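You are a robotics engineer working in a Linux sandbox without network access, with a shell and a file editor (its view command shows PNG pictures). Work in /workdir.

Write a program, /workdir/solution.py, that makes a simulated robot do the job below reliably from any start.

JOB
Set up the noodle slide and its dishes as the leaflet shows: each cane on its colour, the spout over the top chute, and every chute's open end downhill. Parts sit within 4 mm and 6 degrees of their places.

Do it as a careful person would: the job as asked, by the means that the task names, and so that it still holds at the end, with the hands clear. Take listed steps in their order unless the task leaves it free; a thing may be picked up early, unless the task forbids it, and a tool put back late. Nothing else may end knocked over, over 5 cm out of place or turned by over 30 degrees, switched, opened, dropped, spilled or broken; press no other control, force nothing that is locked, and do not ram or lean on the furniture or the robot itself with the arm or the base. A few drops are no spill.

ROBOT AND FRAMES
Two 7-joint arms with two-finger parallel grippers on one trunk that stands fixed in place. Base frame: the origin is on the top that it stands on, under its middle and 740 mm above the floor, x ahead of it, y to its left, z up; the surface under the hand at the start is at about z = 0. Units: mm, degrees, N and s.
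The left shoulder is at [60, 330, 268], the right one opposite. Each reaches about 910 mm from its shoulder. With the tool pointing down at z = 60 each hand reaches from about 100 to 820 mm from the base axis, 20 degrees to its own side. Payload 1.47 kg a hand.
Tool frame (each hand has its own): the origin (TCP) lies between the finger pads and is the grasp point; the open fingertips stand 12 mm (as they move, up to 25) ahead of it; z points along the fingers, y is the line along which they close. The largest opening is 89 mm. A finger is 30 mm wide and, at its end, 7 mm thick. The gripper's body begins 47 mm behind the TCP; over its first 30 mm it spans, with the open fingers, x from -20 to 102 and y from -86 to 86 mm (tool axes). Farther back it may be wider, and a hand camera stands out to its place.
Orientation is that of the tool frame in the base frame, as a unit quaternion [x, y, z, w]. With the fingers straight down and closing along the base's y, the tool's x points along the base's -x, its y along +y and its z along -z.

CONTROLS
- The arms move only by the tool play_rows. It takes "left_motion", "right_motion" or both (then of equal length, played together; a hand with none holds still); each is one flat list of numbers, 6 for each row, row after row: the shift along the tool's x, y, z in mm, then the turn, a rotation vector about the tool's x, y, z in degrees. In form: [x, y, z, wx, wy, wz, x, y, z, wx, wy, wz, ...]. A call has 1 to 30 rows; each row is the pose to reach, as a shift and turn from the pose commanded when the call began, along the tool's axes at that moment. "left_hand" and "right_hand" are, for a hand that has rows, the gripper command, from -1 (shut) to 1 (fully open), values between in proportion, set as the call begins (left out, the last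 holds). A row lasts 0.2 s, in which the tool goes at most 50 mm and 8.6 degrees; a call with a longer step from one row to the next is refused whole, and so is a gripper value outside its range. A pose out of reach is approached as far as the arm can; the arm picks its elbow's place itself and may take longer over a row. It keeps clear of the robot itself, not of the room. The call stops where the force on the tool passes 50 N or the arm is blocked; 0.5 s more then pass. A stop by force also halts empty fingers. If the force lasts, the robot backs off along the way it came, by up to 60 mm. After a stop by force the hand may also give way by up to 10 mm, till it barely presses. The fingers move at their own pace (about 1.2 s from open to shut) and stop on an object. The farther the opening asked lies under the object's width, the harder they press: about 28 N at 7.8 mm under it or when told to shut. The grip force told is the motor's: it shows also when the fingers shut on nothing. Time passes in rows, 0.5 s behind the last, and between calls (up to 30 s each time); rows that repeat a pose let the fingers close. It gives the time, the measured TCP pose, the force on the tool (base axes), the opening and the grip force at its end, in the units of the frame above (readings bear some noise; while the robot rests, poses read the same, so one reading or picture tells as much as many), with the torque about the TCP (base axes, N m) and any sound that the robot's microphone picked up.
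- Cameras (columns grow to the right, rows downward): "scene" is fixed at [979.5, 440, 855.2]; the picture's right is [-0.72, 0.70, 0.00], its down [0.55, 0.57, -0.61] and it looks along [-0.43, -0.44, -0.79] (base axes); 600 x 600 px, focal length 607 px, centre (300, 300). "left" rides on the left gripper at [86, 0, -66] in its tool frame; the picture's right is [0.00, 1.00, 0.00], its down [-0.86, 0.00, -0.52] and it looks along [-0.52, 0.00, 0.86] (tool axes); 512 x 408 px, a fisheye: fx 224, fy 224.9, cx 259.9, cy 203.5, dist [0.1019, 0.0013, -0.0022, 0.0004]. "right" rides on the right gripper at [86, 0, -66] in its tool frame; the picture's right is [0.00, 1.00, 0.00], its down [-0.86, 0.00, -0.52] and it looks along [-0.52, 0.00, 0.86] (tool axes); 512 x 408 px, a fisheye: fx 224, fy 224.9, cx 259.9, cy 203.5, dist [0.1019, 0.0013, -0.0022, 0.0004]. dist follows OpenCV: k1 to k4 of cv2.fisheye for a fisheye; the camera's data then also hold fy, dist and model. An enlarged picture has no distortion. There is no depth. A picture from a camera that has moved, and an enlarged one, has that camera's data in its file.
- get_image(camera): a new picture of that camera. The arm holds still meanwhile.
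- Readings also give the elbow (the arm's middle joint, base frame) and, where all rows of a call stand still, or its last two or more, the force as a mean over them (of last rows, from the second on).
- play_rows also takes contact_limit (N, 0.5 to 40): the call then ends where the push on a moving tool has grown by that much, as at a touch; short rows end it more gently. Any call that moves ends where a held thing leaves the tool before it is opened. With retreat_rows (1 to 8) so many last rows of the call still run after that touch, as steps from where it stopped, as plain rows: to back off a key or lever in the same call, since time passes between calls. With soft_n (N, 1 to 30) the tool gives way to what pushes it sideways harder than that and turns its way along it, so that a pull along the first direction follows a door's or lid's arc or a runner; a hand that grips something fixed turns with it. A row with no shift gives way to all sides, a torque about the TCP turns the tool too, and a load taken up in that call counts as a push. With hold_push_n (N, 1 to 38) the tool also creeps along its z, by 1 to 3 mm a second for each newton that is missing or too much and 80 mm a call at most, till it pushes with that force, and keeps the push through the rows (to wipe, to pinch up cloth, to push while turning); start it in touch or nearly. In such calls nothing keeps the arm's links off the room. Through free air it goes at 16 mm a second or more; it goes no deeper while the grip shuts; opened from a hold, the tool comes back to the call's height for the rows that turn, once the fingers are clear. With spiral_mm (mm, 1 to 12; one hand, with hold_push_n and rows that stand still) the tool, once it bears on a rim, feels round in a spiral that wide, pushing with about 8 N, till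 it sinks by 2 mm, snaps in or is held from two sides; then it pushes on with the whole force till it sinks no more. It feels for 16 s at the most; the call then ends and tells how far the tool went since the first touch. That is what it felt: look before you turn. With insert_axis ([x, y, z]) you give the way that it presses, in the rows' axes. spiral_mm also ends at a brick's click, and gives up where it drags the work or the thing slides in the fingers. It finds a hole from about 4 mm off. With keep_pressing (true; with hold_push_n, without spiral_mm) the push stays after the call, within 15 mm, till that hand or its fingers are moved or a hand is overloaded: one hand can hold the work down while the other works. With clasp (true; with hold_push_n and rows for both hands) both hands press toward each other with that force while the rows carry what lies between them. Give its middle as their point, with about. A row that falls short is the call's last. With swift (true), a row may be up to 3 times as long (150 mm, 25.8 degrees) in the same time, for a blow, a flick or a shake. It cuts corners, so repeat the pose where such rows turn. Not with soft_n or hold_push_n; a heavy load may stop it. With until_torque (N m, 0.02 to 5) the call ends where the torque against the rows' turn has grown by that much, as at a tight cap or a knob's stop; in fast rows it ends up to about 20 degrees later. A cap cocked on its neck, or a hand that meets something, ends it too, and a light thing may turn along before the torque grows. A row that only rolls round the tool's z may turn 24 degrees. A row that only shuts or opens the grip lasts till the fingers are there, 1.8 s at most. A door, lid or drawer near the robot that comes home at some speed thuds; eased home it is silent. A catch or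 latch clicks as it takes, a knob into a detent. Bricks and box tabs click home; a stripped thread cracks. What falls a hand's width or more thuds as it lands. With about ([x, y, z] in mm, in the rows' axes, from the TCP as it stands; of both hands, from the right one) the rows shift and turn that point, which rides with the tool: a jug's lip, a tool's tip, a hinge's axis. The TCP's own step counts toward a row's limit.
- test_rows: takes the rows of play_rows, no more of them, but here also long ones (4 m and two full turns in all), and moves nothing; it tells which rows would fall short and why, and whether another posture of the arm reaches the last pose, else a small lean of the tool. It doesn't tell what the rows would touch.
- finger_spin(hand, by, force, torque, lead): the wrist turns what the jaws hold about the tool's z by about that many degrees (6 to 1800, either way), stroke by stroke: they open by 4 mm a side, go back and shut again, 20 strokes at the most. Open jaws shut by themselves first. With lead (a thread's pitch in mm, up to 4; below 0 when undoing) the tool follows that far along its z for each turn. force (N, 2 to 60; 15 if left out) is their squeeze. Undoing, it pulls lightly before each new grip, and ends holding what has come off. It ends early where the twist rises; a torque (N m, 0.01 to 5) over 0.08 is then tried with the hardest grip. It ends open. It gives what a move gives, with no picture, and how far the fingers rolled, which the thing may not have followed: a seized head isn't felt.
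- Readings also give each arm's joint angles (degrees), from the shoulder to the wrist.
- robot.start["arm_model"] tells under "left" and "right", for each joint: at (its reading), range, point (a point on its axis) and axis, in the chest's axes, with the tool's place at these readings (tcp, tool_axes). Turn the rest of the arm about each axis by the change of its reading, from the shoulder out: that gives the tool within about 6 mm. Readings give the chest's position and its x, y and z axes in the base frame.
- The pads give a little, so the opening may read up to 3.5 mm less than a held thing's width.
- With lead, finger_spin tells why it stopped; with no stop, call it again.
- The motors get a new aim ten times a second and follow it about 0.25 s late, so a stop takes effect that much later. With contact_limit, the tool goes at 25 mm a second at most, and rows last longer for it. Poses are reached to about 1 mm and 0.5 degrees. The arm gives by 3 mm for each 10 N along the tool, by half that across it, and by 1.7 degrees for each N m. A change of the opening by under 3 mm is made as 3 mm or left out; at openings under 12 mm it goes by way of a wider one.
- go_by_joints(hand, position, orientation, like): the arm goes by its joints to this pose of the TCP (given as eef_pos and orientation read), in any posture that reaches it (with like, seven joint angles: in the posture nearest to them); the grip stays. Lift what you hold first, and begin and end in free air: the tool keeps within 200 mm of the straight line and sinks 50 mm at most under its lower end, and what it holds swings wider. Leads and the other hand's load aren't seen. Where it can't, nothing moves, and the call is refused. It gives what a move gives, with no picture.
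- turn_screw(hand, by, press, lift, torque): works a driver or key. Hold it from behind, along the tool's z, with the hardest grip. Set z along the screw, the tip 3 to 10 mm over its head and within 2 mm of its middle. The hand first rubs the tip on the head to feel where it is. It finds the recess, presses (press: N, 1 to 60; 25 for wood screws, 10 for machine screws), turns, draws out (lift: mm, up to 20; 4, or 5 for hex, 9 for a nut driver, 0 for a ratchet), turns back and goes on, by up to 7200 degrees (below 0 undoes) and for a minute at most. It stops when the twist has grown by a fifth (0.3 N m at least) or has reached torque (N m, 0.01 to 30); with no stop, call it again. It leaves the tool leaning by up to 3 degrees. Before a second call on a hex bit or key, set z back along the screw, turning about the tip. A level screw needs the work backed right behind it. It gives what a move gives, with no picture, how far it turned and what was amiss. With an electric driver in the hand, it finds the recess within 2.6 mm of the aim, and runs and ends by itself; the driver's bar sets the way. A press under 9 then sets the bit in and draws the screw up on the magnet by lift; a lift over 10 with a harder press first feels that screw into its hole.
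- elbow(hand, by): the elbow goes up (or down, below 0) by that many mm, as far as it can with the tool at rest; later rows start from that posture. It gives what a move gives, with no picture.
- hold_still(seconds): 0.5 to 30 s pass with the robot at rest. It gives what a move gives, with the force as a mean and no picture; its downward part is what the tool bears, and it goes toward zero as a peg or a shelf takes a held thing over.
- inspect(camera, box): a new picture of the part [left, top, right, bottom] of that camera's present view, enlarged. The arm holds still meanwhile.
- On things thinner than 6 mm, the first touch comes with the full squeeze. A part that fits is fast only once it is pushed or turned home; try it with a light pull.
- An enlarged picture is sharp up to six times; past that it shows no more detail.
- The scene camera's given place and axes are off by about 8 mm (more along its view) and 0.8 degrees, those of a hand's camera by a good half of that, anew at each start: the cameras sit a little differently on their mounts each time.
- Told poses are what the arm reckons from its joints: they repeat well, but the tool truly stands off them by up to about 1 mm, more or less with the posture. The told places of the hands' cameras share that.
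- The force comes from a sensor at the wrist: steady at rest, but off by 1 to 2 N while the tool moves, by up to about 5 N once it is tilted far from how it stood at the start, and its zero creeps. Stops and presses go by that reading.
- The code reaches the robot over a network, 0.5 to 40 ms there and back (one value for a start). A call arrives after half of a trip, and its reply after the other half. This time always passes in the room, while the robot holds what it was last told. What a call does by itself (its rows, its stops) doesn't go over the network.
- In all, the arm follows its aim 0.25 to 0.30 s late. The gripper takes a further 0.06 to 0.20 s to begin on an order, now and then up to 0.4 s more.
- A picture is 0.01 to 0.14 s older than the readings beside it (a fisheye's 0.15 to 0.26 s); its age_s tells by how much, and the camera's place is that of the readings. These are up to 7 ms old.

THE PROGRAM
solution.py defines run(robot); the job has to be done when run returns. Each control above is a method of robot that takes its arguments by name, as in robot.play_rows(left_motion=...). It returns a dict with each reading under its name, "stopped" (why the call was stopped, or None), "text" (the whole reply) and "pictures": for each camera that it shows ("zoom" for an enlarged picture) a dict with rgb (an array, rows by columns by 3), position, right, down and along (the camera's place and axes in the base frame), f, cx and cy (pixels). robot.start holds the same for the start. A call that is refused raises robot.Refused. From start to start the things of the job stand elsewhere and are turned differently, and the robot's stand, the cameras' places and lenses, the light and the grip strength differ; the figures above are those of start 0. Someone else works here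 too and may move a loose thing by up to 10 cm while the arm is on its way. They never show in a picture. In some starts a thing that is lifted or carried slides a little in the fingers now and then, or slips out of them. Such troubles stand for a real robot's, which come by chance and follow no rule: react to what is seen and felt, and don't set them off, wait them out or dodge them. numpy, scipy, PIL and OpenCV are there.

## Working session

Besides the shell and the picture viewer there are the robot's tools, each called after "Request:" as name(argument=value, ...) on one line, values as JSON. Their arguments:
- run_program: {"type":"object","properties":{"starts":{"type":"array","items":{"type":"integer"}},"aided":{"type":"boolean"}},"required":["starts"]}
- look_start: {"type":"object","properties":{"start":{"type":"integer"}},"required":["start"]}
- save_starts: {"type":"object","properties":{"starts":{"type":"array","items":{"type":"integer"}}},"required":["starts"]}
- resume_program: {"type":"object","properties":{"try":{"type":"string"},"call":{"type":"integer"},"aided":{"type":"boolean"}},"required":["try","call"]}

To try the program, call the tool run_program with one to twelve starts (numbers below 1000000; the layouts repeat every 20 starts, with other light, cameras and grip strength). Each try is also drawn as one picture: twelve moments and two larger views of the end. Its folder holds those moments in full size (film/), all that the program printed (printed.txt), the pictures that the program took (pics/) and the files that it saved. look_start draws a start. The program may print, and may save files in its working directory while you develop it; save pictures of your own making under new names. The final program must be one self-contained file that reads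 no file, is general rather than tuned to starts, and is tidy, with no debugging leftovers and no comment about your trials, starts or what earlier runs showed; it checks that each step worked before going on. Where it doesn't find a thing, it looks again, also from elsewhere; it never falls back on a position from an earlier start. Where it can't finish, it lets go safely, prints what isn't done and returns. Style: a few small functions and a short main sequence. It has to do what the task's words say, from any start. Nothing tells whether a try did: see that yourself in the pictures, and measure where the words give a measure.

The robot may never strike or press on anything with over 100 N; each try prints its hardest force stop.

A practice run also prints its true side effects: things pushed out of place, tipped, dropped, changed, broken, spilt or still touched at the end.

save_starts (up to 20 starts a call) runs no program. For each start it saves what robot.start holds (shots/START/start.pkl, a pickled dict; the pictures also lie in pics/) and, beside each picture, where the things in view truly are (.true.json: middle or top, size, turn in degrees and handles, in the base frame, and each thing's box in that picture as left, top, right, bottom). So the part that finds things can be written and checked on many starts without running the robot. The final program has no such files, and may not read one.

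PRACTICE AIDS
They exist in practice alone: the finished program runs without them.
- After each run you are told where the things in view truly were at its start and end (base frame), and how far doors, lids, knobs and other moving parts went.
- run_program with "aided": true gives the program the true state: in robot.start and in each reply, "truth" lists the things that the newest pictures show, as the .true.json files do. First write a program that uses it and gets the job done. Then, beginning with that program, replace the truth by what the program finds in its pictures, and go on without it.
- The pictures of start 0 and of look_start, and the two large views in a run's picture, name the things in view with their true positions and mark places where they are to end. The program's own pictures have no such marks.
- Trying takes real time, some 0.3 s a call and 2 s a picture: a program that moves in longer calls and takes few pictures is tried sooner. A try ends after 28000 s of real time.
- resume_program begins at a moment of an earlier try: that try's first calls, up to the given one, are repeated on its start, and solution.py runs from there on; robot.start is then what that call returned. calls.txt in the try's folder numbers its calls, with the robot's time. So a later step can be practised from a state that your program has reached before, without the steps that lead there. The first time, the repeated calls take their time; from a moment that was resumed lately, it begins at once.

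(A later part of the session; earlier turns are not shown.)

```bash
cd /workdir && cat src/d_robot.py src/e_plan.py
```

```text
# ---------------------------------------------------------------- the robot

OPEN = 88.8
HEADROOM = 300
UPPER_ARM, FOREARM, WRIST_OFFSET, WRIST_DEPTH = 298, 351, 76, 247


class Setback(Exception):
    """Something went wrong that another try may mend."""


class Arm:
    def __init__(self, rig, name):
        self.rig, self.name, self.side = rig, name, 1 if name == "left" else -1
        self.shoulder = np.add(rig.state["chest position"], rig.state["arm_model"][name]["point"][0])
        self.park = self.tool(np.array([330, 520 * self.side, 360]), -UP, 50)
        self.aim, self.load, self.load_width = self.pose, None, 0

    @property
    def pose(self):
        turn = Rotation.from_quat(self.rig.state[self.name + "_orientation"]).as_rotvec(degrees=True)
        return pose(self.rig.state[self.name + "_eef_pos"], turn)

    @property
    def opening(self):
        return self.rig.state[self.name + "_gripper_width"]

    @property
    def held(self):
        return self.load and self.load.copy(self.pose @ self.load.pose)

    def tool(self, position, direction, roll):
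        """The pose that points in direction, with the camera rolled that far from the shoulder's side."""
        z = unit(direction)
        y = unit(np.cross(z, self.shoulder - position))
        matrix = pose(position)
        matrix[:3, :3] = np.c_[np.cross(y, z), y, z]
        return matrix @ spin(-self.side * roll)

    def roll(self, tools):
        x, y, _, _ = (inv(tools) @ np.r_[self.shoulder, 1]).T
        return np.degrees(np.arctan2(self.side * y, x)) % 360

    def strain(self, tools):
        """0 for a pose within easy reach, more near the arm's limits, and infinite beyond them."""
        x, y, z, _ = (inv(tools) @ np.r_[self.shoulder, 1]).T
        stretch = np.hypot(np.hypot(x, y) - WRIST_OFFSET, z + WRIST_DEPTH)
        wrist = (tools @ (0, 0, -200, 1)).T
        excess = np.clip([(stretch - 590) / 42, (300 - stretch) / 60, (abs(self.roll(tools) - 168) - 120) / 30,
                          (200 - np.hypot(x, y)) / 80, (300 - np.hypot(*wrist[:2])) / 70, (200 - wrist[0]) / 60,
                          (-self.side * wrist[1] - 220) / 80], 0, None)
        return np.where(excess.max(0) > 1, np.inf, (excess ** 2).sum(0)).T

    def limbs(self, tool):
        """Points along the upper arm and the forearm, with the elbow up."""
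        wrist = apply(tool, (*WRIST_OFFSET * unit(apply(inv(tool), self.shoulder)[:2]), -WRIST_DEPTH))
        stretch, out = norm(wrist - self.shoulder), unit(wrist - self.shoulder)
        along = (UPPER_ARM ** 2 - FOREARM ** 2 + stretch ** 2) / (2 * stretch)
        elbow = self.shoulder + along * out + np.sqrt(UPPER_ARM ** 2 - along ** 2) * unit(UP - out[2] * out)
        return np.vstack([np.linspace(self.shoulder, elbow, 8), np.linspace(elbow, wrist, 10)])

    def raised(self, tool, height):
        """The pose lifted to that height, or as near to it as the arm reaches."""
        lifted = (along_z(lift) @ tool for lift in np.arange(height - tool[2, 3], 0, -10))
        return next((higher for higher in lifted if self.strain(higher) < np.inf), tool)

    def viewpoint(self, target, lean, roll):
        """A pose over everything from which the camera sees target, with about this lean and roll."""
        options = grid(*[np.linspace(-1, 1, 11)] * 2, 1, range(50, 300, 45))
        behind_lens = pitch(25) @ pose(-self.rig.cameras[self.name].seat[:3, 3])
        tools = np.array([self.tool(target + option[:3] * max(420 - target[2], 220), -option[:3], option[3])
                          for option in options]) @ behind_lens
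        misses = norm((options - (*lean, 1, roll)) / (0.2, 0.2, 1, 60), axis=1) ** 2
        return tools[(2 * self.strain(tools) + misses + 50 * (tools[:, 2, 2] > -0.6)).argmin()]

    def way(self, start, end, step=42):
        """Poses at most step apart on a straight way that keeps the wrist within its range."""
        first, last = (np.r_[p[:3, 3], p[:3, 2], self.roll(p)] for p in (start, end))
        for count in itertools.count(int(gap(start, end) / step) + 1):
            poses = [self.tool(v[:3], v[3:6], v[6]) for v in np.linspace(first, last, count + 1)]
            if max(norm((b - a)[:3, :3]) for a, b in zip(poses, poses[1:])) < 0.18:
                return poses[1:]

    def follow(self, poses, **options):
        """Goes through the poses, and tells whether it reached the last.

        Rows count from the arm's aim, about which the measured pose scatters a little.
        """
        for first in range(0, len(poses), 30):
            part = poses[first:first + 30]
            drift = as_row(inv(self.aim) @ self.pose)
            drift *= 0.4 if norm(drift) < 1.5 else 1
            into = inv(self.aim @ pose(drift[:3], drift[3:]))
            rows = np.ravel([as_row(into @ target) for target in part]).tolist()
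            reply = self.rig.call("play_rows", **{self.name + "_motion": rows}, **options)
            self.aim = part[-1]
            if self.load and (self.opening < self.load_width / 2 or "left the tool" in str(reply["stopped"])):
                self.load = None
                raise Setback("it slipped out of the fingers")
            if reply["stopped"] or not is_near(self.pose, part[-1], 7, 2.5):
                return False
        return True

    def slide(self, end, step=15, **options):
        return self.follow(self.way(self.pose, end, step) + [end], **options)

    def swing(self, end):
        """Goes to a nearby pose in free air by the joints, which undoes the twist that rows put into the arm."""
        x, y, _ = apply(end, -WRIST_DEPTH * UP) - self.shoulder
        now = self.rig.state[self.name + "_joint angles"]
        like = [np.degrees(np.arctan2(-self.side * y, x)), now[1], 0, now[3], 0, now[5], self.roll(end) - 180]
        reply = self.rig.call("go_by_joints", hand=self.name, position=end[:3, 3].tolist(), like=np.array(like).tolist(),
                              orientation=Rotation.from_matrix(end[:3, :3]).as_quat().tolist())
        self.aim = end
        return not reply["stopped"]

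    def travel(self, corners):
        poses = []
        for start, end in zip([self.pose, *corners], corners):
            poses += self.way(start, end, 28 if self.load else 42) + [end] if norm(end - start) > 0.01 else []
        for free, (*part,) in itertools.groupby(poses, lambda tool: not self.load and tool[2, 3] > HEADROOM - 1):
            if free:
                hops = [hop for hop in part[-1:0:-7][::-1] if self.strain(hop) < np.inf]
                through = (self.pose[2, 3] > HEADROOM - 45 or self.follow(part[:1])) and all(map(self.swing, hops))
            else:
                through = self.follow(self.way(self.pose, part[0]) + part[1:])
            if not through:
                raise Setback(f"the {self.name} arm did not get through")

    def grip(self, opening):
        if abs(opening - self.opening) > 1:
            self.rig.call("play_rows", **{self.name + "_motion": [0] * 6,
                                          self.name + "_hand": 2 * min(opening, OPEN) / OPEN - 1})


class Rig:
    """The robot with its newest readings."""

    def __init__(self, robot):
        self.robot, self.state = robot, dict(robot.start)
        self.arms = {name: Arm(self, name) for name in ("left", "right")}
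        self.cameras = {name: Camera(robot.start["pictures"][name], self.carrier(name)) for name in (*self.arms, "scene")}

    def call(self, control, **arguments):
        try:
            reply = getattr(self.robot, control)(**arguments)
        except self.robot.Refused as refusal:
            raise Setback(f"the robot refused: {refusal}") from refusal
        self.state.update(reply)
        return reply

    def carrier(self, camera_name):
        return self.arms[camera_name].pose if camera_name in self.arms else np.eye(4)

    def look(self, points, *camera_names):
        """Enlarged views of these points, from those of the cameras that have them in sight."""
        views = []
        for name in camera_names:
            left, top, right, bottom = box = self.cameras[name].box(self.carrier(name), points)
            if min(right - left, bottom - top) > 20:
                picture = self.call("inspect", camera=name, box=box)["pictures"]["zoom"]
                parts = [Thing("hand", arm.pose, hand_shape(round(arm.opening))) for arm in self.arms.values()]
                parts += [Thing("camera", arm.pose, CAMERA_SHAPE) for arm in self.arms.values() if arm.name != name]
                views.append(View(picture, self.cameras[name], parts))
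        return views


# ---------------------------------------------------------------- planning

AMPLE = 22
BUDGET = 36
BACK_OFF = along_z(-48)
HOVER = 12
Grasp = namedtuple("Grasp", "pose width opening cost")
Plan = namedtuple("Plan", "arm thing at grasp source seat target")


class Seat(Thing):
    """A place for a part: how deep it sinks in there, whether any turn will do, and what speaks against it."""

    def __init__(self, kind, at, depth, any_turn=True, cost=0):
        super().__init__(kind, at)
        self.depth, self.any_turn, self.cost = depth, any_turn, cost

    def goal(self, at):
        return nearest_turn(self.pose, at) if self.any_turn else self.pose

    def bears(self, other):
        """Whether the part in the other seat rests on the part in this one."""
        return other.pose[2, 3] > self.pose[2, 3] + 1 and norm((other.pose - self.pose)[:2, 3]) < 45

    def holds(self, thing):
        turn = as_row(inv(self.goal(thing.pose)) @ thing.pose)[3:]
        return thing.kind == self.kind and norm(thing.middle - self.middle) < 3.2 and norm(turn) < 4.5


def cloud_of(things):
    points = np.vstack([thing.points[::2] for thing in things])
    return np.float32(points[points[:, 2] > 3])


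def clearance(shapes, tools, cloud):
    """The least room, up to AMPLE, between the cloud and the shapes that the tool carries through these poses."""
    room = AMPLE
    for shape in shapes:
        near = []
        for tool in tools:
            low = apply(tool, shape.middle)[2] - abs(tool[2, :3]) @ shape.half_size - AMPLE
            local = apply(np.float32(inv(tool)), cloud[cloud[:, 2] > low])
            near.append(local[(abs(local - shape.middle) < shape.half_size + AMPLE).all(1)])
        room = shape.distance(np.vstack(near)).min(initial=room)
    return room


def route(arm, start, end, shapes, cloud, lowest=0):
    """The corners of the lowest clear way up, across and down, or None."""
    best, most = None, 8
    for height in np.arange(max(lowest, min(start[2, 3], end[2, 3])), 480, 20):
        rise, fall = arm.raised(start, height), arm.raised(end, height)
        way = np.array([rise, *arm.way(rise, fall, 20)])
        room = clearance(shapes, way, cloud) if lowest or arm.strain(way[2:]).sum() < np.inf else 0
        if room > most:
            best, most = [rise, fall, end], room
        if room == AMPLE:
            break
    return best


@lru_cache(None)
def grasps(kind):
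    """Ways to take a part, as poses of the tool in the part's frame; the cost is low for a firm hold."""
    found = []
    for (width, end, length), tilt in itertools.product(HOLDS[kind], (0, 10, 20, 30, 40, 50, 60, 75, 90)):
        bites = [(2, 8), (5, 6), (10, 6), (10, 10), (14, 14), (20, 6), (20, 18)]
        if tilt >= 30:
            corner_bite = (7 - 15.5 * np.cos(np.radians(tilt))) / np.sin(np.radians(tilt))
            bites += [(down, corner_bite) for down in (25, 45, length / 2)]
        for (down, bite), lean in itertools.product(bites, {tilt, -tilt}):
            tip = along_z(-down) @ pitch(180 + lean) @ along_z(bite)
            x, _, z = apply(inv(tip), grid(0, 0, np.arange(-length, 0))).T
            contact = ((abs(x) < 15) & (z < 0)).sum()
            if contact >= min(length, 15 if width < 10 else 9) and z.min() > -55:
                for play, cost in ((11, 0), (5, 0.5)) if width < 70 else ((4.4, 0),):
                    cost += 60 / np.clip(contact, 8, 12 + length / 3) + tilt / 6 * (width < 10)
                    found.append(Grasp(end @ tip @ along_z(-finger_reach(width)), width, round(width + 2 * play), cost))
    return [grasp for grasp in found if fits_jaws(kind, grasp, grasp.pose)]


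def fits_jaws(kind, grasp, tool):
    """Whether the hand, at this pose in a part's frame, is clear of the rest of the part."""
    points = apply(inv(tool), SHAPES[kind].surface[:, :3])
    beside = points[(abs(points[:, 1]) > grasp.width / 2 + 2.5) | (points[:, 2] < -40)]
    return clearance([hand_shape(grasp.width), hand_shape(grasp.opening), CAMERA_SHAPE], [np.eye(4)], beside) > 2


def effort(arm, tools):
    """What speaks against these poses of the tool, whatever stands about."""
    tilt = angle_between(tools[..., :3, 2], -UP)
    x, y, z = np.moveaxis(tools[..., :3, :] @ (0, 0, -WRIST_DEPTH, 1) - arm.shoulder, -1, 0)
    across = np.degrees(np.arctan2(-arm.side * y, x))
    cost = arm.strain(tools) + (np.clip([tilt / 30, (across - 35) / 15, (-z - 70) / 40], 0, None) ** 2).sum(0)
    return np.where(tilt < 81, cost, np.inf)


def crowding(arm, tool, grasp, cloud):
    """A cost for the lack of room that the arm has at this pose and on its way there."""
    shapes = hand_shape(grasp.opening), CAMERA_SHAPE, hand_shape(grasp.width)
    room = lowest = min(Thing("hand", tool, shape).bottom for shape in shapes)
    if room > 2.5:
        near = cloud[norm(cloud - apply(tool, -150 * UP), axis=1) < 230]
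        room = min(room, clearance(shapes, [tool], near))
    if room > 2.5:
        ways = [tool @ BACK_OFF, *(along_z(lift) @ tool @ BACK_OFF for lift in (50, 100)),
                *(along_z(lift) @ tool for lift in (30, 80))]
        limbs = norm(cloud[cloud[:, 2] > 50][::8, None] - arm.limbs(tool), axis=2).min() - 55
        room = min(room, limbs / 2, clearance(shapes[:2], ways, near))
    return (30 / min(room, 12) - 2.5 + max(20 - lowest, 0) / 8) if room > 2.5 else np.inf


class Stances:
    """An arm's poses at a thing, for each grasp and each turn about the thing's axis, and their costs so far."""

    def __init__(self, arm, thing, at, level, cloud):
        """Among the turns is one with the jaws level for a thing at the pose level."""
        self.arm, self.thing, self.at, self.cloud, self.checked = arm, thing, at, cloud, set()
        first = np.degrees(np.arctan2(level[2, 1], level[2, 0]))
        angles = (0, 180) if thing.kind == "chute" else first + np.arange(0, 360, 15)
        self.tools = at @ [spin(angle) for angle in angles] @ [[grasp.pose] for grasp in grasps(thing.kind)]
        self.costs = effort(arm, self.tools)

    def shun(self, tools):
        for tool in tools:
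            change = self.tools - tool
            self.costs += (norm(change[..., :3], axis=(2, 3)) < 0.6) * (2 + 3 * (norm(change[..., 3], axis=2) < 15))

    def check(self, index, turn):
        """Adds the cost of crowding to a pose, once; tells whether the pose is possible."""
        if (index, turn) not in self.checked:
            self.checked.add((index, turn))
            kind, tool, grasp = self.thing.kind, self.tools[index, turn], grasps(self.thing.kind)[index]
            cost = crowding(self.arm, tool, grasp, self.cloud)
            fits = kind not in KEYED or (cost < np.inf and fits_jaws(kind, grasp, inv(self.at) @ tool))
            self.costs[index, turn] += cost if fits else np.inf
        return self.costs[index, turn] < np.inf


def handlings(arms, choices, seats, things, shunned):
    """Pairs of stances, at a part and at a seat."""
    for arm, thing in itertools.product(arms, choices):
        cloud = cloud_of(other for other in things if other is not thing)
        targets = [Stances(arm, seat, seat.pose, (seat if seat.any_turn else thing).pose, cloud) for seat in seats]
        for end in either_way_up(thing.shape.middle[2])[:1 + ("cane" in thing.kind)]:
            source = Stances(arm, thing, thing.pose @ end, thing.pose @ end, cloud)
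            source.shun(shunned)
            yield from ((source, target) for target in targets)


def easiest(source, target, index):
    """The least cost so far of a grasp, and its turns at the source and the target."""
    here, there = source.costs[index], target.costs[index]
    start, end = (here.argmin(), there.argmin()) if target.thing.any_turn else [(here + there).argmin()] * 2
    return here[start] + there[end] + target.thing.cost + grasps(source.thing.kind)[index].cost, start, end


def choose_plan(arms, choices, seats, things, shunned):
    """The easiest way to bring one of the choices to one of the seats, or None. Shunned poses have failed before."""
    pairs = list(handlings(arms, choices, seats, things, shunned))
    queue = sorted((easiest(*pair, index), number, index) for number, pair in enumerate(pairs)
                   for index in np.flatnonzero(pair[0].costs.min(1) + pair[1].costs.min(1) < BUDGET))
    while queue and queue[0][0][0] < BUDGET:
        (cost, start, end), number, index = heapq.heappop(queue)
        source, target = pairs[number]
        possible = source.check(index, start) and target.check(index, end)
        if not possible or easiest(source, target, index) != (cost, start, end):
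            heapq.heappush(queue, (easiest(source, target, index), number, index))
            continue
        plan = Plan(source.arm, source.thing, source.at, grasps(source.thing.kind)[index],
                    source.tools[index, start], target.thing, target.tools[index, end])
        shapes = hand_shape(plan.grasp.width), CAMERA_SHAPE, plan.thing.shape.moved(inv(plan.source) @ plan.at)
        if route(plan.arm, plan.source, along_z(plan.seat.depth + HOVER) @ plan.target, shapes, source.cloud):
            return plan
    return None
```

```bash
cd /workdir && cat src/f_table.py src/g_steps.py
```

```text
# ---------------------------------------------------------------- what is on the table

SURE, LIKELY, DOUBTFUL = 0.65, 0.52, 0.36
MIDDLE = np.array([550.0, -40.0, 0.0])
SIDES = {"dish tray": np.array([470.0, -350.0, 0.0]), "cane tray": np.array([470.0, 270.0, 0.0])}


def attitudes(kind, fallen):
    """Turns in which a part may rest: as it is laid out, or after a fall."""
    if not fallen:
        tilts = [(0, 0), (37, 0), (90, 0)] if kind == "spout" else [(0, 0)]
    elif kind == "chute":
        tilts = itertools.product((0, 35, 70, 95, 135, 180), (-20, 0, 20))
    else:
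        tilts = itertools.product(range(0, 91, 15) if "cane" in kind else range(0, 181, 30), [0])
    step = (1100 if fallen else 650) / SHAPES[kind].radius
    return [spin(yaw) @ pose(turn=(slope, 0, 0)) @ pitch(tilt) @ spin(90) for tilt, slope in tilts
            for yaw in spaced(0, 360, step if kind in KEYED else step / (abs(np.sin(np.radians(tilt))) + 1e-3))]


def sight(model, yaws, views, centre, half_width, depth=0):
    """The best match for a big, level thing near centre, or None; it may seem up to depth off the table."""
    spots = centre * (1, 1, 0) + grid(*[spaced(-half_width, half_width, 5)] * 2, 0)
    things = distinct(guesses(model, [spin(yaw) for yaw in yaws], views, spots), 5)
    for thing in things:
        home_in(thing, views, [], (4, 4, 0.6 * depth, 0.03 * depth, 0.03 * depth, 2))
        fit([thing], views, {thing: (9, 9, depth, 0.05 * depth, 0.05 * depth, 2)}, [])
    rated = {thing: match(thing, views, [])[0] for thing in things}
    return max((thing for thing in things if rated[thing] > 0.42), key=rated.get, default=None)


class Table:
    """What is known to stand on the table: the base with its filled seats, the fixed things and the loose parts."""

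    def __init__(self, rig):
        self.rig, self.base, self.fixed = rig, None, {}
        self.seats = [Seat(kind, seat, depth, kind not in KEYED) for kind, seat, depth in STEPS]
        self.built, self.loose, self.hints = [], [], []

    @property
    def things(self):
        return [thing for thing in (self.base, *self.fixed.values()) if thing] + self.built + self.loose

    @property
    def empty(self):
        return [seat for seat in self.seats if seat not in self.built]

    @property
    def uppermost(self):
        """The built parts that bear no other; they vouch for those under them, which they hide."""
        return [seat for seat in self.built if not any(map(seat.bears, self.built))]

    @property
    def missing(self):
        return Counter(seat.kind for seat in self.empty) - Counter(thing.kind for thing in self.loose)

    def add(self, thing):
        """Notes a part as built if it sits in its seat, else as loose."""
        if "cane" in thing.kind and thing.lean > 90:
            thing.pose = thing.pose @ either_way_up(thing.shape.middle[2])[1]
        seat = next((seat for seat in self.empty if seat.holds(thing)), None)
        if seat:
            self.built += [lower for lower in self.empty if lower.bears(seat)] + [seat]
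        else:
            self.loose.append(thing)

    def remove(self, thing):
        self.built, self.loose = ([known for known in group if known is not thing] for group in (self.built, self.loose))

    def go(self, arm, end):
        """Takes the hand to end: an empty one high over everything, a loaded one low."""
        shapes = [hand_shape(round(arm.opening)), CAMERA_SHAPE]
        shapes += [arm.load.shape.moved(arm.load.pose)] if arm.load else []
        cloud = cloud_of(self.things) if self.base else np.empty((0, 3))
        corners = route(arm, arm.pose, end, shapes, cloud, 0 if arm.load else HEADROOM)
        if not corners:
            raise Setback(f"the {arm.name} hand has no clear way")
        arm.travel(corners)

    def park(self, but=None):
        for arm in self.rig.arms.values():
            if arm is not but and gap(arm.pose, arm.park) > 20:
                self.go(arm, arm.park)

    def circle(self, centre, radius, angles, lean=0.35, arm=None):
        """Views of a place by a hand's camera, from these sides."""
        arm = arm or min(self.rig.arms.values(), key=lambda a: norm(a.shoulder - centre))
        self.park(but=arm)
        views = []
        for angle, roll in zip(angles, itertools.cycle((50, 150, 240, 150))):
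            self.go(arm, arm.viewpoint(centre, lean * spin(angle * arm.side)[:2, 0], roll))
            arm.grip(OPEN)
            views += self.rig.look(ball(centre, radius), arm.name)
        return views

    def look_round(self, centre, radius, angles=(180, 80, -30)):
        self.park()
        return self.rig.look(ball(centre + 30 * UP, radius + 30), "scene") + self.circle(centre, radius, angles)

    def find_base(self):
        for by_hand, centre in itertools.product((False, True), (MIDDLE, *SIDES.values())):
            views = self.circle(centre, 260, [180]) if by_hand else self.rig.look(ball(centre, 260), "scene")
            base = sight(Thing("base"), range(0, 360, 4), views, centre, 150, 20)
            if base:
                return base
        raise Setback("the base is not to be seen")

    def calibrate(self):
        """Finds the base, and from it how each camera truly sits and how it renders colours."""
        base = self.find_base()
        yaw, centre = as_row(base.pose)[5], base.middle * (1, 1, 0)
        views = self.rig.look(ball(centre, 200), "scene")
        views += [view for arm in self.rig.arms.values() for view in self.circle(centre, 175, (180, 90, 0), arm=arm)]
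        sighted = {view: sight(base, [yaw], [view], centre, 60, 20) for view in views}
        marks = grid((-100, 0, 100), (-80, 0, 80), BOARD_TOP)
        pixels = {view: view.project(apply(thing.pose, marks)) for view, thing in sighted.items() if thing}
        if len({view.camera for view in pixels}) < 3:
            raise Setback("a camera does not show the base")
        play = {camera.mount: (6, 6, 15, 0.7, 0.7, 0.7) for camera in self.rig.cameras.values()}

        def misfit(values):
            base.pose = pose(centre + (*values[:2], 0)) @ spin(yaw + values[2])
            for mount, row in zip(play, values[3:].reshape(3, 6) * list(play.values())):
                mount.pose = pose(row[:3], row[3:])
            return np.r_[np.ravel([v.project(apply(base.pose, marks)) - seen for v, seen in pixels.items()]), values[3:]]

        misfit(least_squares(misfit, np.zeros(21)).x)
        play.update({view.offset: (0.5, 0.5, 0.5, 0.1, 0.1, 0.1) for view in views[1:]})
        fit([base], pixels, {base: (5, 5, 0, 0, 0, 2), **play}, [], (2, 2, 1.5, 1, 1))
        rings = apply(base.pose, np.vstack([(x, y, BOARD_TOP + 6) + (RING_BORE[kind] + 2) * radials(20, 4)
                                            for kind in RINGS for x, y in RINGS[kind]]))
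        for view in pixels:
            view.camera.cream = np.median(tints(view.sample(view.project(rings)[None])[0]), 0)
        self.set_base(base.pose)

    def set_base(self, at):
        self.base = Thing("base", at)
        for seat, step in zip(self.seats, STEPS):
            seat.pose = at @ step.seat
        for thing in self.loose:
            self.remove(thing)
            self.add(thing)

    def find_leaflet(self):
        self.park()
        behind = self.base.middle * (0.4, 1, 1)
        views = self.rig.look(ball(behind + 100 * UP, 400), "scene")
        views += [view for arm in self.rig.arms.values()
                  for view in self.circle(behind + (50, 150 * arm.side, 0), 260, [50], 0.6, arm)]
        leaflet = sight(Thing("leaflet"), np.arange(-30, 31, 1.5), views, behind, 220, 20)
        if not leaflet:
            raise Setback("the leaflet is not to be seen")
        return leaflet

    def survey(self):
        self.park()
        self.calibrate()
        self.fixed["leaflet"] = self.find_leaflet()
        for tray, side in SIDES.items():
            views = self.look_round(side, 260)
            self.fixed[tray] = sight(Thing(tray), np.arange(-30, 31, 1.5), views, side, 150)
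            self.search(views, side, 290, fallen=False)

    def study(self, thing):
        """Looks closely at a thing from several sides, and tells whether it is there."""
        angles, lean = ((0, 90, 180, 270), 0.7) if thing.lean > 15 else ((130, 0), 0.45)
        views = self.circle(thing.middle, thing.shape.radius + 20, angles, lean)
        views += self.rig.look(ball(thing.middle, thing.shape.radius + 20), "scene")
        return pin_down(thing, views, self.things) > LIKELY

    def spots(self, centre, radius, fallen):
        """Where round centre a part may rest; one that has fallen may lie on top of anything."""
        spots = centre * (1, 1, 0) + grid(*[spaced(-radius, radius, 7 if fallen else 5)] * 2, 3)
        if fallen:
            cloud = cloud_of([self.base, *self.built, *self.loose])
            above = np.vstack([spots + height * UP for height in range(7, 210, 7)])
            spots = np.vstack([spots, above[(KDTree(cloud).query(above, distance_upper_bound=25)[0] < 25) | (above[:, 2] < 22)]])
        return spots[spots[:, 0] > 170]

    def search(self, views, centre, radius, fallen):
        """Looks in the views for the missing parts round centre."""
        spots = self.spots(centre, radius, fallen)
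        for keyed in (False, True):
            found = []
            for kind, count in self.missing.items():
                if (kind in KEYED) == keyed or (keyed and not fallen):
                    guessed = guesses(Thing(kind), attitudes(kind, fallen), views, spots, self.things)
                    if fallen:
                        guessed = [(home_in(thing, views, self.things, (5, 5, 5, *thing.shape.turns(8).clip(0, 15))), thing)
                                   for thing in distinct(guessed, 20, self.things)]
                    found += distinct(guessed, count + 3, self.things)
            for thing in sorted(found, key=lambda thing: -pin_down(thing, views, self.things)):
                if self.missing[thing.kind] and not thing.clashes(self.things) and self.confirm(thing, views):
                    self.add(thing)

    def confirm(self, thing, views):
        score, shown = match(thing, views, self.things)
        return (score > SURE and shown > 2.5 and thing.lean < 15) or (score > 0.47 and self.study(thing))

    def complete(self):
        """Searches till no part is missing: near where one was lost, then all over the table from other sides."""
        rounds = [(hint * (1, 1, 0), 150, (180, 80, -30)) for hint in self.hints]
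        near = self.hints[0] if self.hints else MIDDLE
        rounds += [(place, 220, (120, 20, -100)) for place in sorted(grid((350, 600), (-400, -40, 320), 0),
                                                                    key=lambda place: norm(place - near))]
        for centre, radius, angles in rounds:
            if self.missing:
                self.search(self.look_round(centre, radius + 30, angles), centre, radius, fallen=True)
        self.hints = []

    def recheck(self, thing):
        """Looks whether a part is still about where it was."""
        self.remove(thing)
        seen = thing.copy()
        if self.study(seen):
            self.add(seen)
        else:
            self.hints.append(thing.middle)

    def follow_base(self, views):
        """Finds the base again, with all that is built on it; it slides easily."""
        into = inv(self.base.pose)
        whole = Thing("base", self.base.pose, Shape(
            [solid.moved(into @ thing.pose) for thing in (self.base, *self.built) for solid in thing.shape.solids], 3.5))
        home_in(whole, views, self.loose, (2, 2, 0, 0, 0, 1), (2, 1))
        fit([whole], views, {whole: (3, 3, 0, 0, 0, 1)}, self.loose)
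        if match(whole, views, self.loose)[0] < DOUBTFUL:
            views = self.look_round(whole.middle, 260)
            whole = sight(whole, as_row(whole.pose)[5] + np.arange(-45, 46, 3), views, whole.middle, 140)
        if not whole:
            raise Setback("the base is not to be seen")
        self.set_base(whole.pose)

    def watch(self):
        """Checks that everything is still where it was, and finds what is not."""
        self.park()
        views = self.rig.look(ball(self.base.middle + 70 * UP, 210), "scene")
        self.follow_base(views)
        views += [view for side in SIDES.values() if any(norm(thing.middle - side) < 320 for thing in self.loose)
                  for view in self.rig.look(ball(side + 30 * UP, 290), "scene")]
        for thing in self.uppermost + self.loose:
            score, shown = match(thing, views, self.things)
            if shown > 0.4 and score < DOUBTFUL:
                self.recheck(thing)
        self.complete()

    def review(self):
        """Measures the built parts once more, from several sides."""
        views = self.look_round(self.base.middle + 40 * UP, 190)
        fit([self.base, *self.built], views, {view.offset: (1.5, 1.5, 1, 0.15, 0.15, 0.15) for view in views}, self.things)
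        for seat in self.uppermost:
            seen = seat.copy()
            score = pin_down(seen, views, [thing for thing in self.things if thing is not seat])
            if score < LIKELY or not seat.holds(seen):
                self.recheck(seat)

    def align(self, thing, views, slack=3):
        """Fits a part and the views together, so that it is known against what it is to sit on."""
        play = {view.offset: (1.5, 1.5, 1, 0.15, 0.15, 0.15) for view in views}
        others = [*self.things, thing]
        on_base = self.base.shape.distance(apply(inv(self.base.pose), [thing.middle * (1, 1, 0)]))[0] < 1
        anchors = [self.base, *self.built] if on_base else [self.fixed[tray] for tray in SIDES if self.fixed[tray]]
        anchors = [anchor for anchor in anchors if anchor.kind != "basket"]
        fit(anchors, views, play, others, (3, 2, 1.5))
        score = pin_down(thing, views, others, slack, alikes=False)
        fit([*anchors, thing], views, {thing: (2, 2, 2, 1.5, 1.5, 3), **play}, others, (1.5, 1, 0.8, 0.6))
        in_place = not on_base or sum(evidence(anchor, views, others) for anchor in anchors) > 0
        return max(score, match(thing, views, others)[0]) if in_place else 0


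# ---------------------------------------------------------------- the steps

def rests(table, thing, tilt, cost):
    """Free places on the trays where a part can be stood or laid, at this tilt, for a new grasp."""
    others = [other for other in table.things if other is not thing]
    if thing.kind in SOCKETS and not tilt:
        tray = table.fixed[TRAYS[thing.kind]]
        seats = [Seat(thing.kind, tray.pose @ socket @ spin(angle), PIN_LENGTH, thing.kind == "spout", cost)
                 for socket in SOCKETS[thing.kind] for angle in (0, 180) if tray]
        cloud = cloud_of(other for other in others if other is not tray)
        yield from (seat for seat in seats if clearance([seat.shape], [seat.pose], cloud) > 5)
        return
    cloud = cloud_of(others)
    low, tall = (KDTree(cloud[cloud[:, 2] > height, :2]) for height in (TRAY_TOP + 1, 25))
    trays = filter(None, map(table.fixed.get, SIDES))
    for tray, x, yaw in itertools.product(trays, (-100, 0, 100), range(0, 360, 45) if tilt else [0]):
        attitude = spin(yaw) @ pitch(tilt) @ spin(90)
        spots = apply(tray.pose, grid(spaced(x - 45, x + 45, 10), spaced(-100, 100, 10), TRAY_TOP))
        outlines = (spots[:, None] + thing.resting(attitude, 0 * UP).points[:60])[..., :2]
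        floor, room = (tree.query(outlines)[0].min(1) for tree in (low, tall))
        best = (floor.clip(0, 15) + room.clip(0, 150) / 15 - 30 * (norm((spots - thing.middle)[:, :2], axis=1) < 50)).argmax()
        if room[best] > 25 and (floor[best] > 6 or tilt):
            at = thing.resting(attitude, spots[best]).pose
            yield Seat(thing.kind, at, 36 if tilt else 10, cost=cost + 4 * (floor[best] <= 6))


def options(table, seat):
    """Parts and where they might go next, best first.

    A part that can't go straight to its seat is stood or laid down in the open; so is one that is in the way.
    """
    def aside(thing):
        return [thing], [*rests(table, thing, 0, 0), *rests(table, thing, 40 if thing.kind == "lid" else 88, 8)]

    def distance(thing, other):
        return other.shape.distance(apply(inv(other.pose), thing.points[:100] * (1, 1, 0))).min()

    strays = [thing for thing in table.loose if distance(thing, table.base) <= 0]
    yield from (aside(thing) for thing in strays if thing.kind != seat.kind)
    parts = [thing for thing in table.loose if thing.kind == seat.kind]
    fallen = [thing for thing in parts if thing.lean > 15 or thing in strays]
    for thing in fallen:
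        seats = [seat, *rests(table, thing, 0, 6)]
        seats += [Seat(seat.kind, seat.pose, seat.depth, cost=4)] if seat.kind == "spout" and thing.lean > 15 else []
        yield [thing], seats
        yield aside(thing)
    yield parts, [seat]
    for part in parts:
        near = sorted(table.loose, key=lambda thing: norm(thing.middle - part.middle))
        yield from (aside(thing) for thing in near if norm(thing.middle - part.middle) < 170 and thing not in fallen)


def plan_move(table, seat, shunned):
    for choices, seats in options(table, seat):
        plan = choose_plan(table.rig.arms.values(), choices, seats, table.things, shunned)
        if plan:
            return plan
    raise Setback("it is not to be found" if table.missing[seat.kind] else "no hand can take it")


def sighted(table, plan, *camera_names):
    """The pose in which the hand, close to the part, sees it; None if it is not about where the plan has it."""
    seen = plan.thing.copy(plan.at)
    views = table.rig.look(seen.around(25), *camera_names)
    score = pin_down(seen, views, [thing for thing in table.things if thing is not plan.thing], 3, alikes=False)
    at = seen.pose if seen.kind in KEYED else nearest_turn(seen.pose, plan.at)
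    source = at @ inv(plan.at) @ plan.source
    return at if score > DOUBTFUL and is_near(source, plan.source, 7, 12) else None


def pick(table, plan):
    arm, thing, grasp = plan.arm, plan.thing, plan.grasp
    table.park(but=arm)
    arm.grip(grasp.opening)
    table.go(arm, plan.source @ BACK_OFF)
    at = sighted(table, plan, arm.name, "scene")
    if at is None:
        table.recheck(thing)
        raise Setback("it was not where it had been seen")
    source = at @ inv(plan.at) @ plan.source
    arm.slide(source @ BACK_OFF)
    between_fingers = arm.slide(source, 5, contact_limit=4) and sighted(table, plan, arm.name) is not None
    if between_fingers:
        arm.grip(0)
    if not between_fingers or not max(grasp.width - 5, 1) < arm.opening < grasp.width + 3:
        let_go(arm, grasp)
        table.recheck(thing)
        raise Setback("the fingers did not get hold of it")
    table.remove(thing)
    arm.load, arm.load_width = thing.copy(inv(source) @ at), arm.opening
    arm.slide(along_z(24) @ arm.pose, 6)


def line_up(table, arm, seat):
    """Brings the part in the hand over its seat by sight; gives the pose of the tool that seats it."""
    for slack in (3, 6, 9, 3, 3):
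        views = table.rig.look(arm.held.around(45), arm.name, "scene")
        held = max((arm.load.copy(along_z(-slide) @ arm.held.pose) for slide in range(0, 21, 4)),
                   key=lambda thing: evidence(thing, views, table.things))
        if table.align(held, views, slack) < DOUBTFUL:
            continue
        arm.load.pose = inv(arm.pose) @ held.pose
        target = seat.goal(held.pose) @ inv(arm.load.pose)
        hover = along_z(seat.depth + HOVER) @ target
        if is_near(hover, arm.pose, 4, 3.5):
            return target
        arm.slide(hover)
    raise Setback("it can't be lined up with its seat")


def hook_in(arm, target):
    """Sets the basin's far edge against the inside of its ring and levels it there; held by its wall, it would tip."""
    goal = target @ arm.load.pose
    away = unit((goal - target)[:3, 3] * (1, 1, 0))
    edge = goal[:3, 3] + RING_BORE["basin"] * away
    over, *inside = (pose(edge + out * away + height * UP, tilt * np.cross(UP, away)) @ pose(-edge) @ target
                     for out, height, tilt in ((-4, 10, 6), (-4, 6, 6), (-3, 3, 6), (-1, 2.5, 6), (1, 2, 6),
                                               (1.3, 2, 4.5), (1.3, 2, 3), (1.3, 2, 1.5), (1, 2, 0), (0, 2, 0)))
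    arm.slide(over)
    arm.follow(inside, contact_limit=12)


def sink(arm, seat, target):
    """Lowers the part till it touches, and tells whether it went into its seat; if not, lifts it off again."""
    arm.slide(along_z(seat.depth + 4) @ target)
    if seat.kind == "basin":
        hook_in(arm, target)
    touched = not arm.slide(along_z(-7) @ target, 1.5, contact_limit=6)
    if touched and arm.pose[2, 3] - target[2, 3] < seat.depth / 2:
        return True
    arm.slide(along_z(seat.depth + 4) @ target, 5)
    return False


def insert(table, plan):
    """Carries the part to its seat and feels for it, in ever wider circles round where it is seen."""
    arm, seat, hover = plan.arm, plan.seat, along_z(plan.seat.depth + HOVER)
    table.go(arm, along_z(10) @ hover @ plan.target)
    arm.slide(hover @ plan.target, 3, contact_limit=6)
    for radius in np.array([1, 2, 3]) * (0.7 if seat.depth < PIN_LENGTH else 1.5):
        target = line_up(table, arm, seat)
        shifts = [0 * UP] + [radius * spin(angle)[:3, 0] for angle in (0, 120, 240, 60, 180, 300)]
        if any(sink(arm, seat, pose(shift) @ target) for shift in shifts):
            return
        arm.slide(hover @ target)
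    raise Setback("it does not go into its seat")


def let_go(arm, grasp):
    """Opens the fingers and draws them back; gives the part that they held."""
    thing, arm.load = arm.held, None
    arm.grip(grasp.opening)
    arm.slide(arm.pose @ BACK_OFF, 12)
    return thing


def put_back(table, plan):
    """Sets the part down where it came from or, failing that, where the hand is."""
    arm = plan.arm
    with suppress(Setback):
        table.go(arm, along_z(24) @ nearest_turn(plan.at, plan.source @ arm.load.pose) @ inv(arm.load.pose))
    if arm.load:
        arm.slide(along_z(-arm.held.bottom - 3) @ arm.pose, 2, contact_limit=6)
        table.recheck(let_go(arm, plan.grasp))


def advance(table, seat, shunned):
    """Makes one move towards filling the seat, and checks where the part has ended up."""
    plan = plan_move(table, seat, shunned)
    shunned.append(plan.source)
    try:
        pick(table, plan)
        insert(table, plan)
    except Setback:
        table.hints.append(plan.arm.pose[:3, 3])
        if plan.arm.load:
            put_back(table, plan)
        raise
    thing = let_go(plan.arm, plan.grasp)
    seen = thing.copy()
    if table.align(seen, table.rig.look(seen.around(35), plan.arm.name, "scene")) > DOUBTFUL and seat.holds(seen):
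        table.add(seen)
    else:
        table.recheck(thing)


def attempt(what, action, *arguments, tries=1):
    """Tells whether the action worked at one of these tries."""
    for _ in range(tries):
        try:
            action(*arguments)
            return True
        except Setback as setback:
            print(f"{what}: {setback}")
    return False


def build(table):
    """Fills the seats in the leaflet's order, till all are seen to be filled or one has used up its tries."""
    tries, shunned = Counter(), defaultdict(list)
    while attempt("looking round", table.watch, tries=3):
        if not table.empty:
            attempt("last look", table.review, tries=3)
        seat = next(iter(table.empty), None)
        if not seat or tries[seat] >= 12:
            return
        tries[seat] += 4 if table.missing[seat.kind] else 1
        attempt(seat.kind, advance, table, seat, shunned[seat])


def run(robot):
    table = Table(Rig(robot))
    if attempt("survey", table.survey, tries=4):
        build(table)
    attempt("parking", table.park, tries=3)
    print("Not done: " + ", ".join(seat.kind for seat in table.empty) if table.empty else "The noodle slide is set up.")
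```

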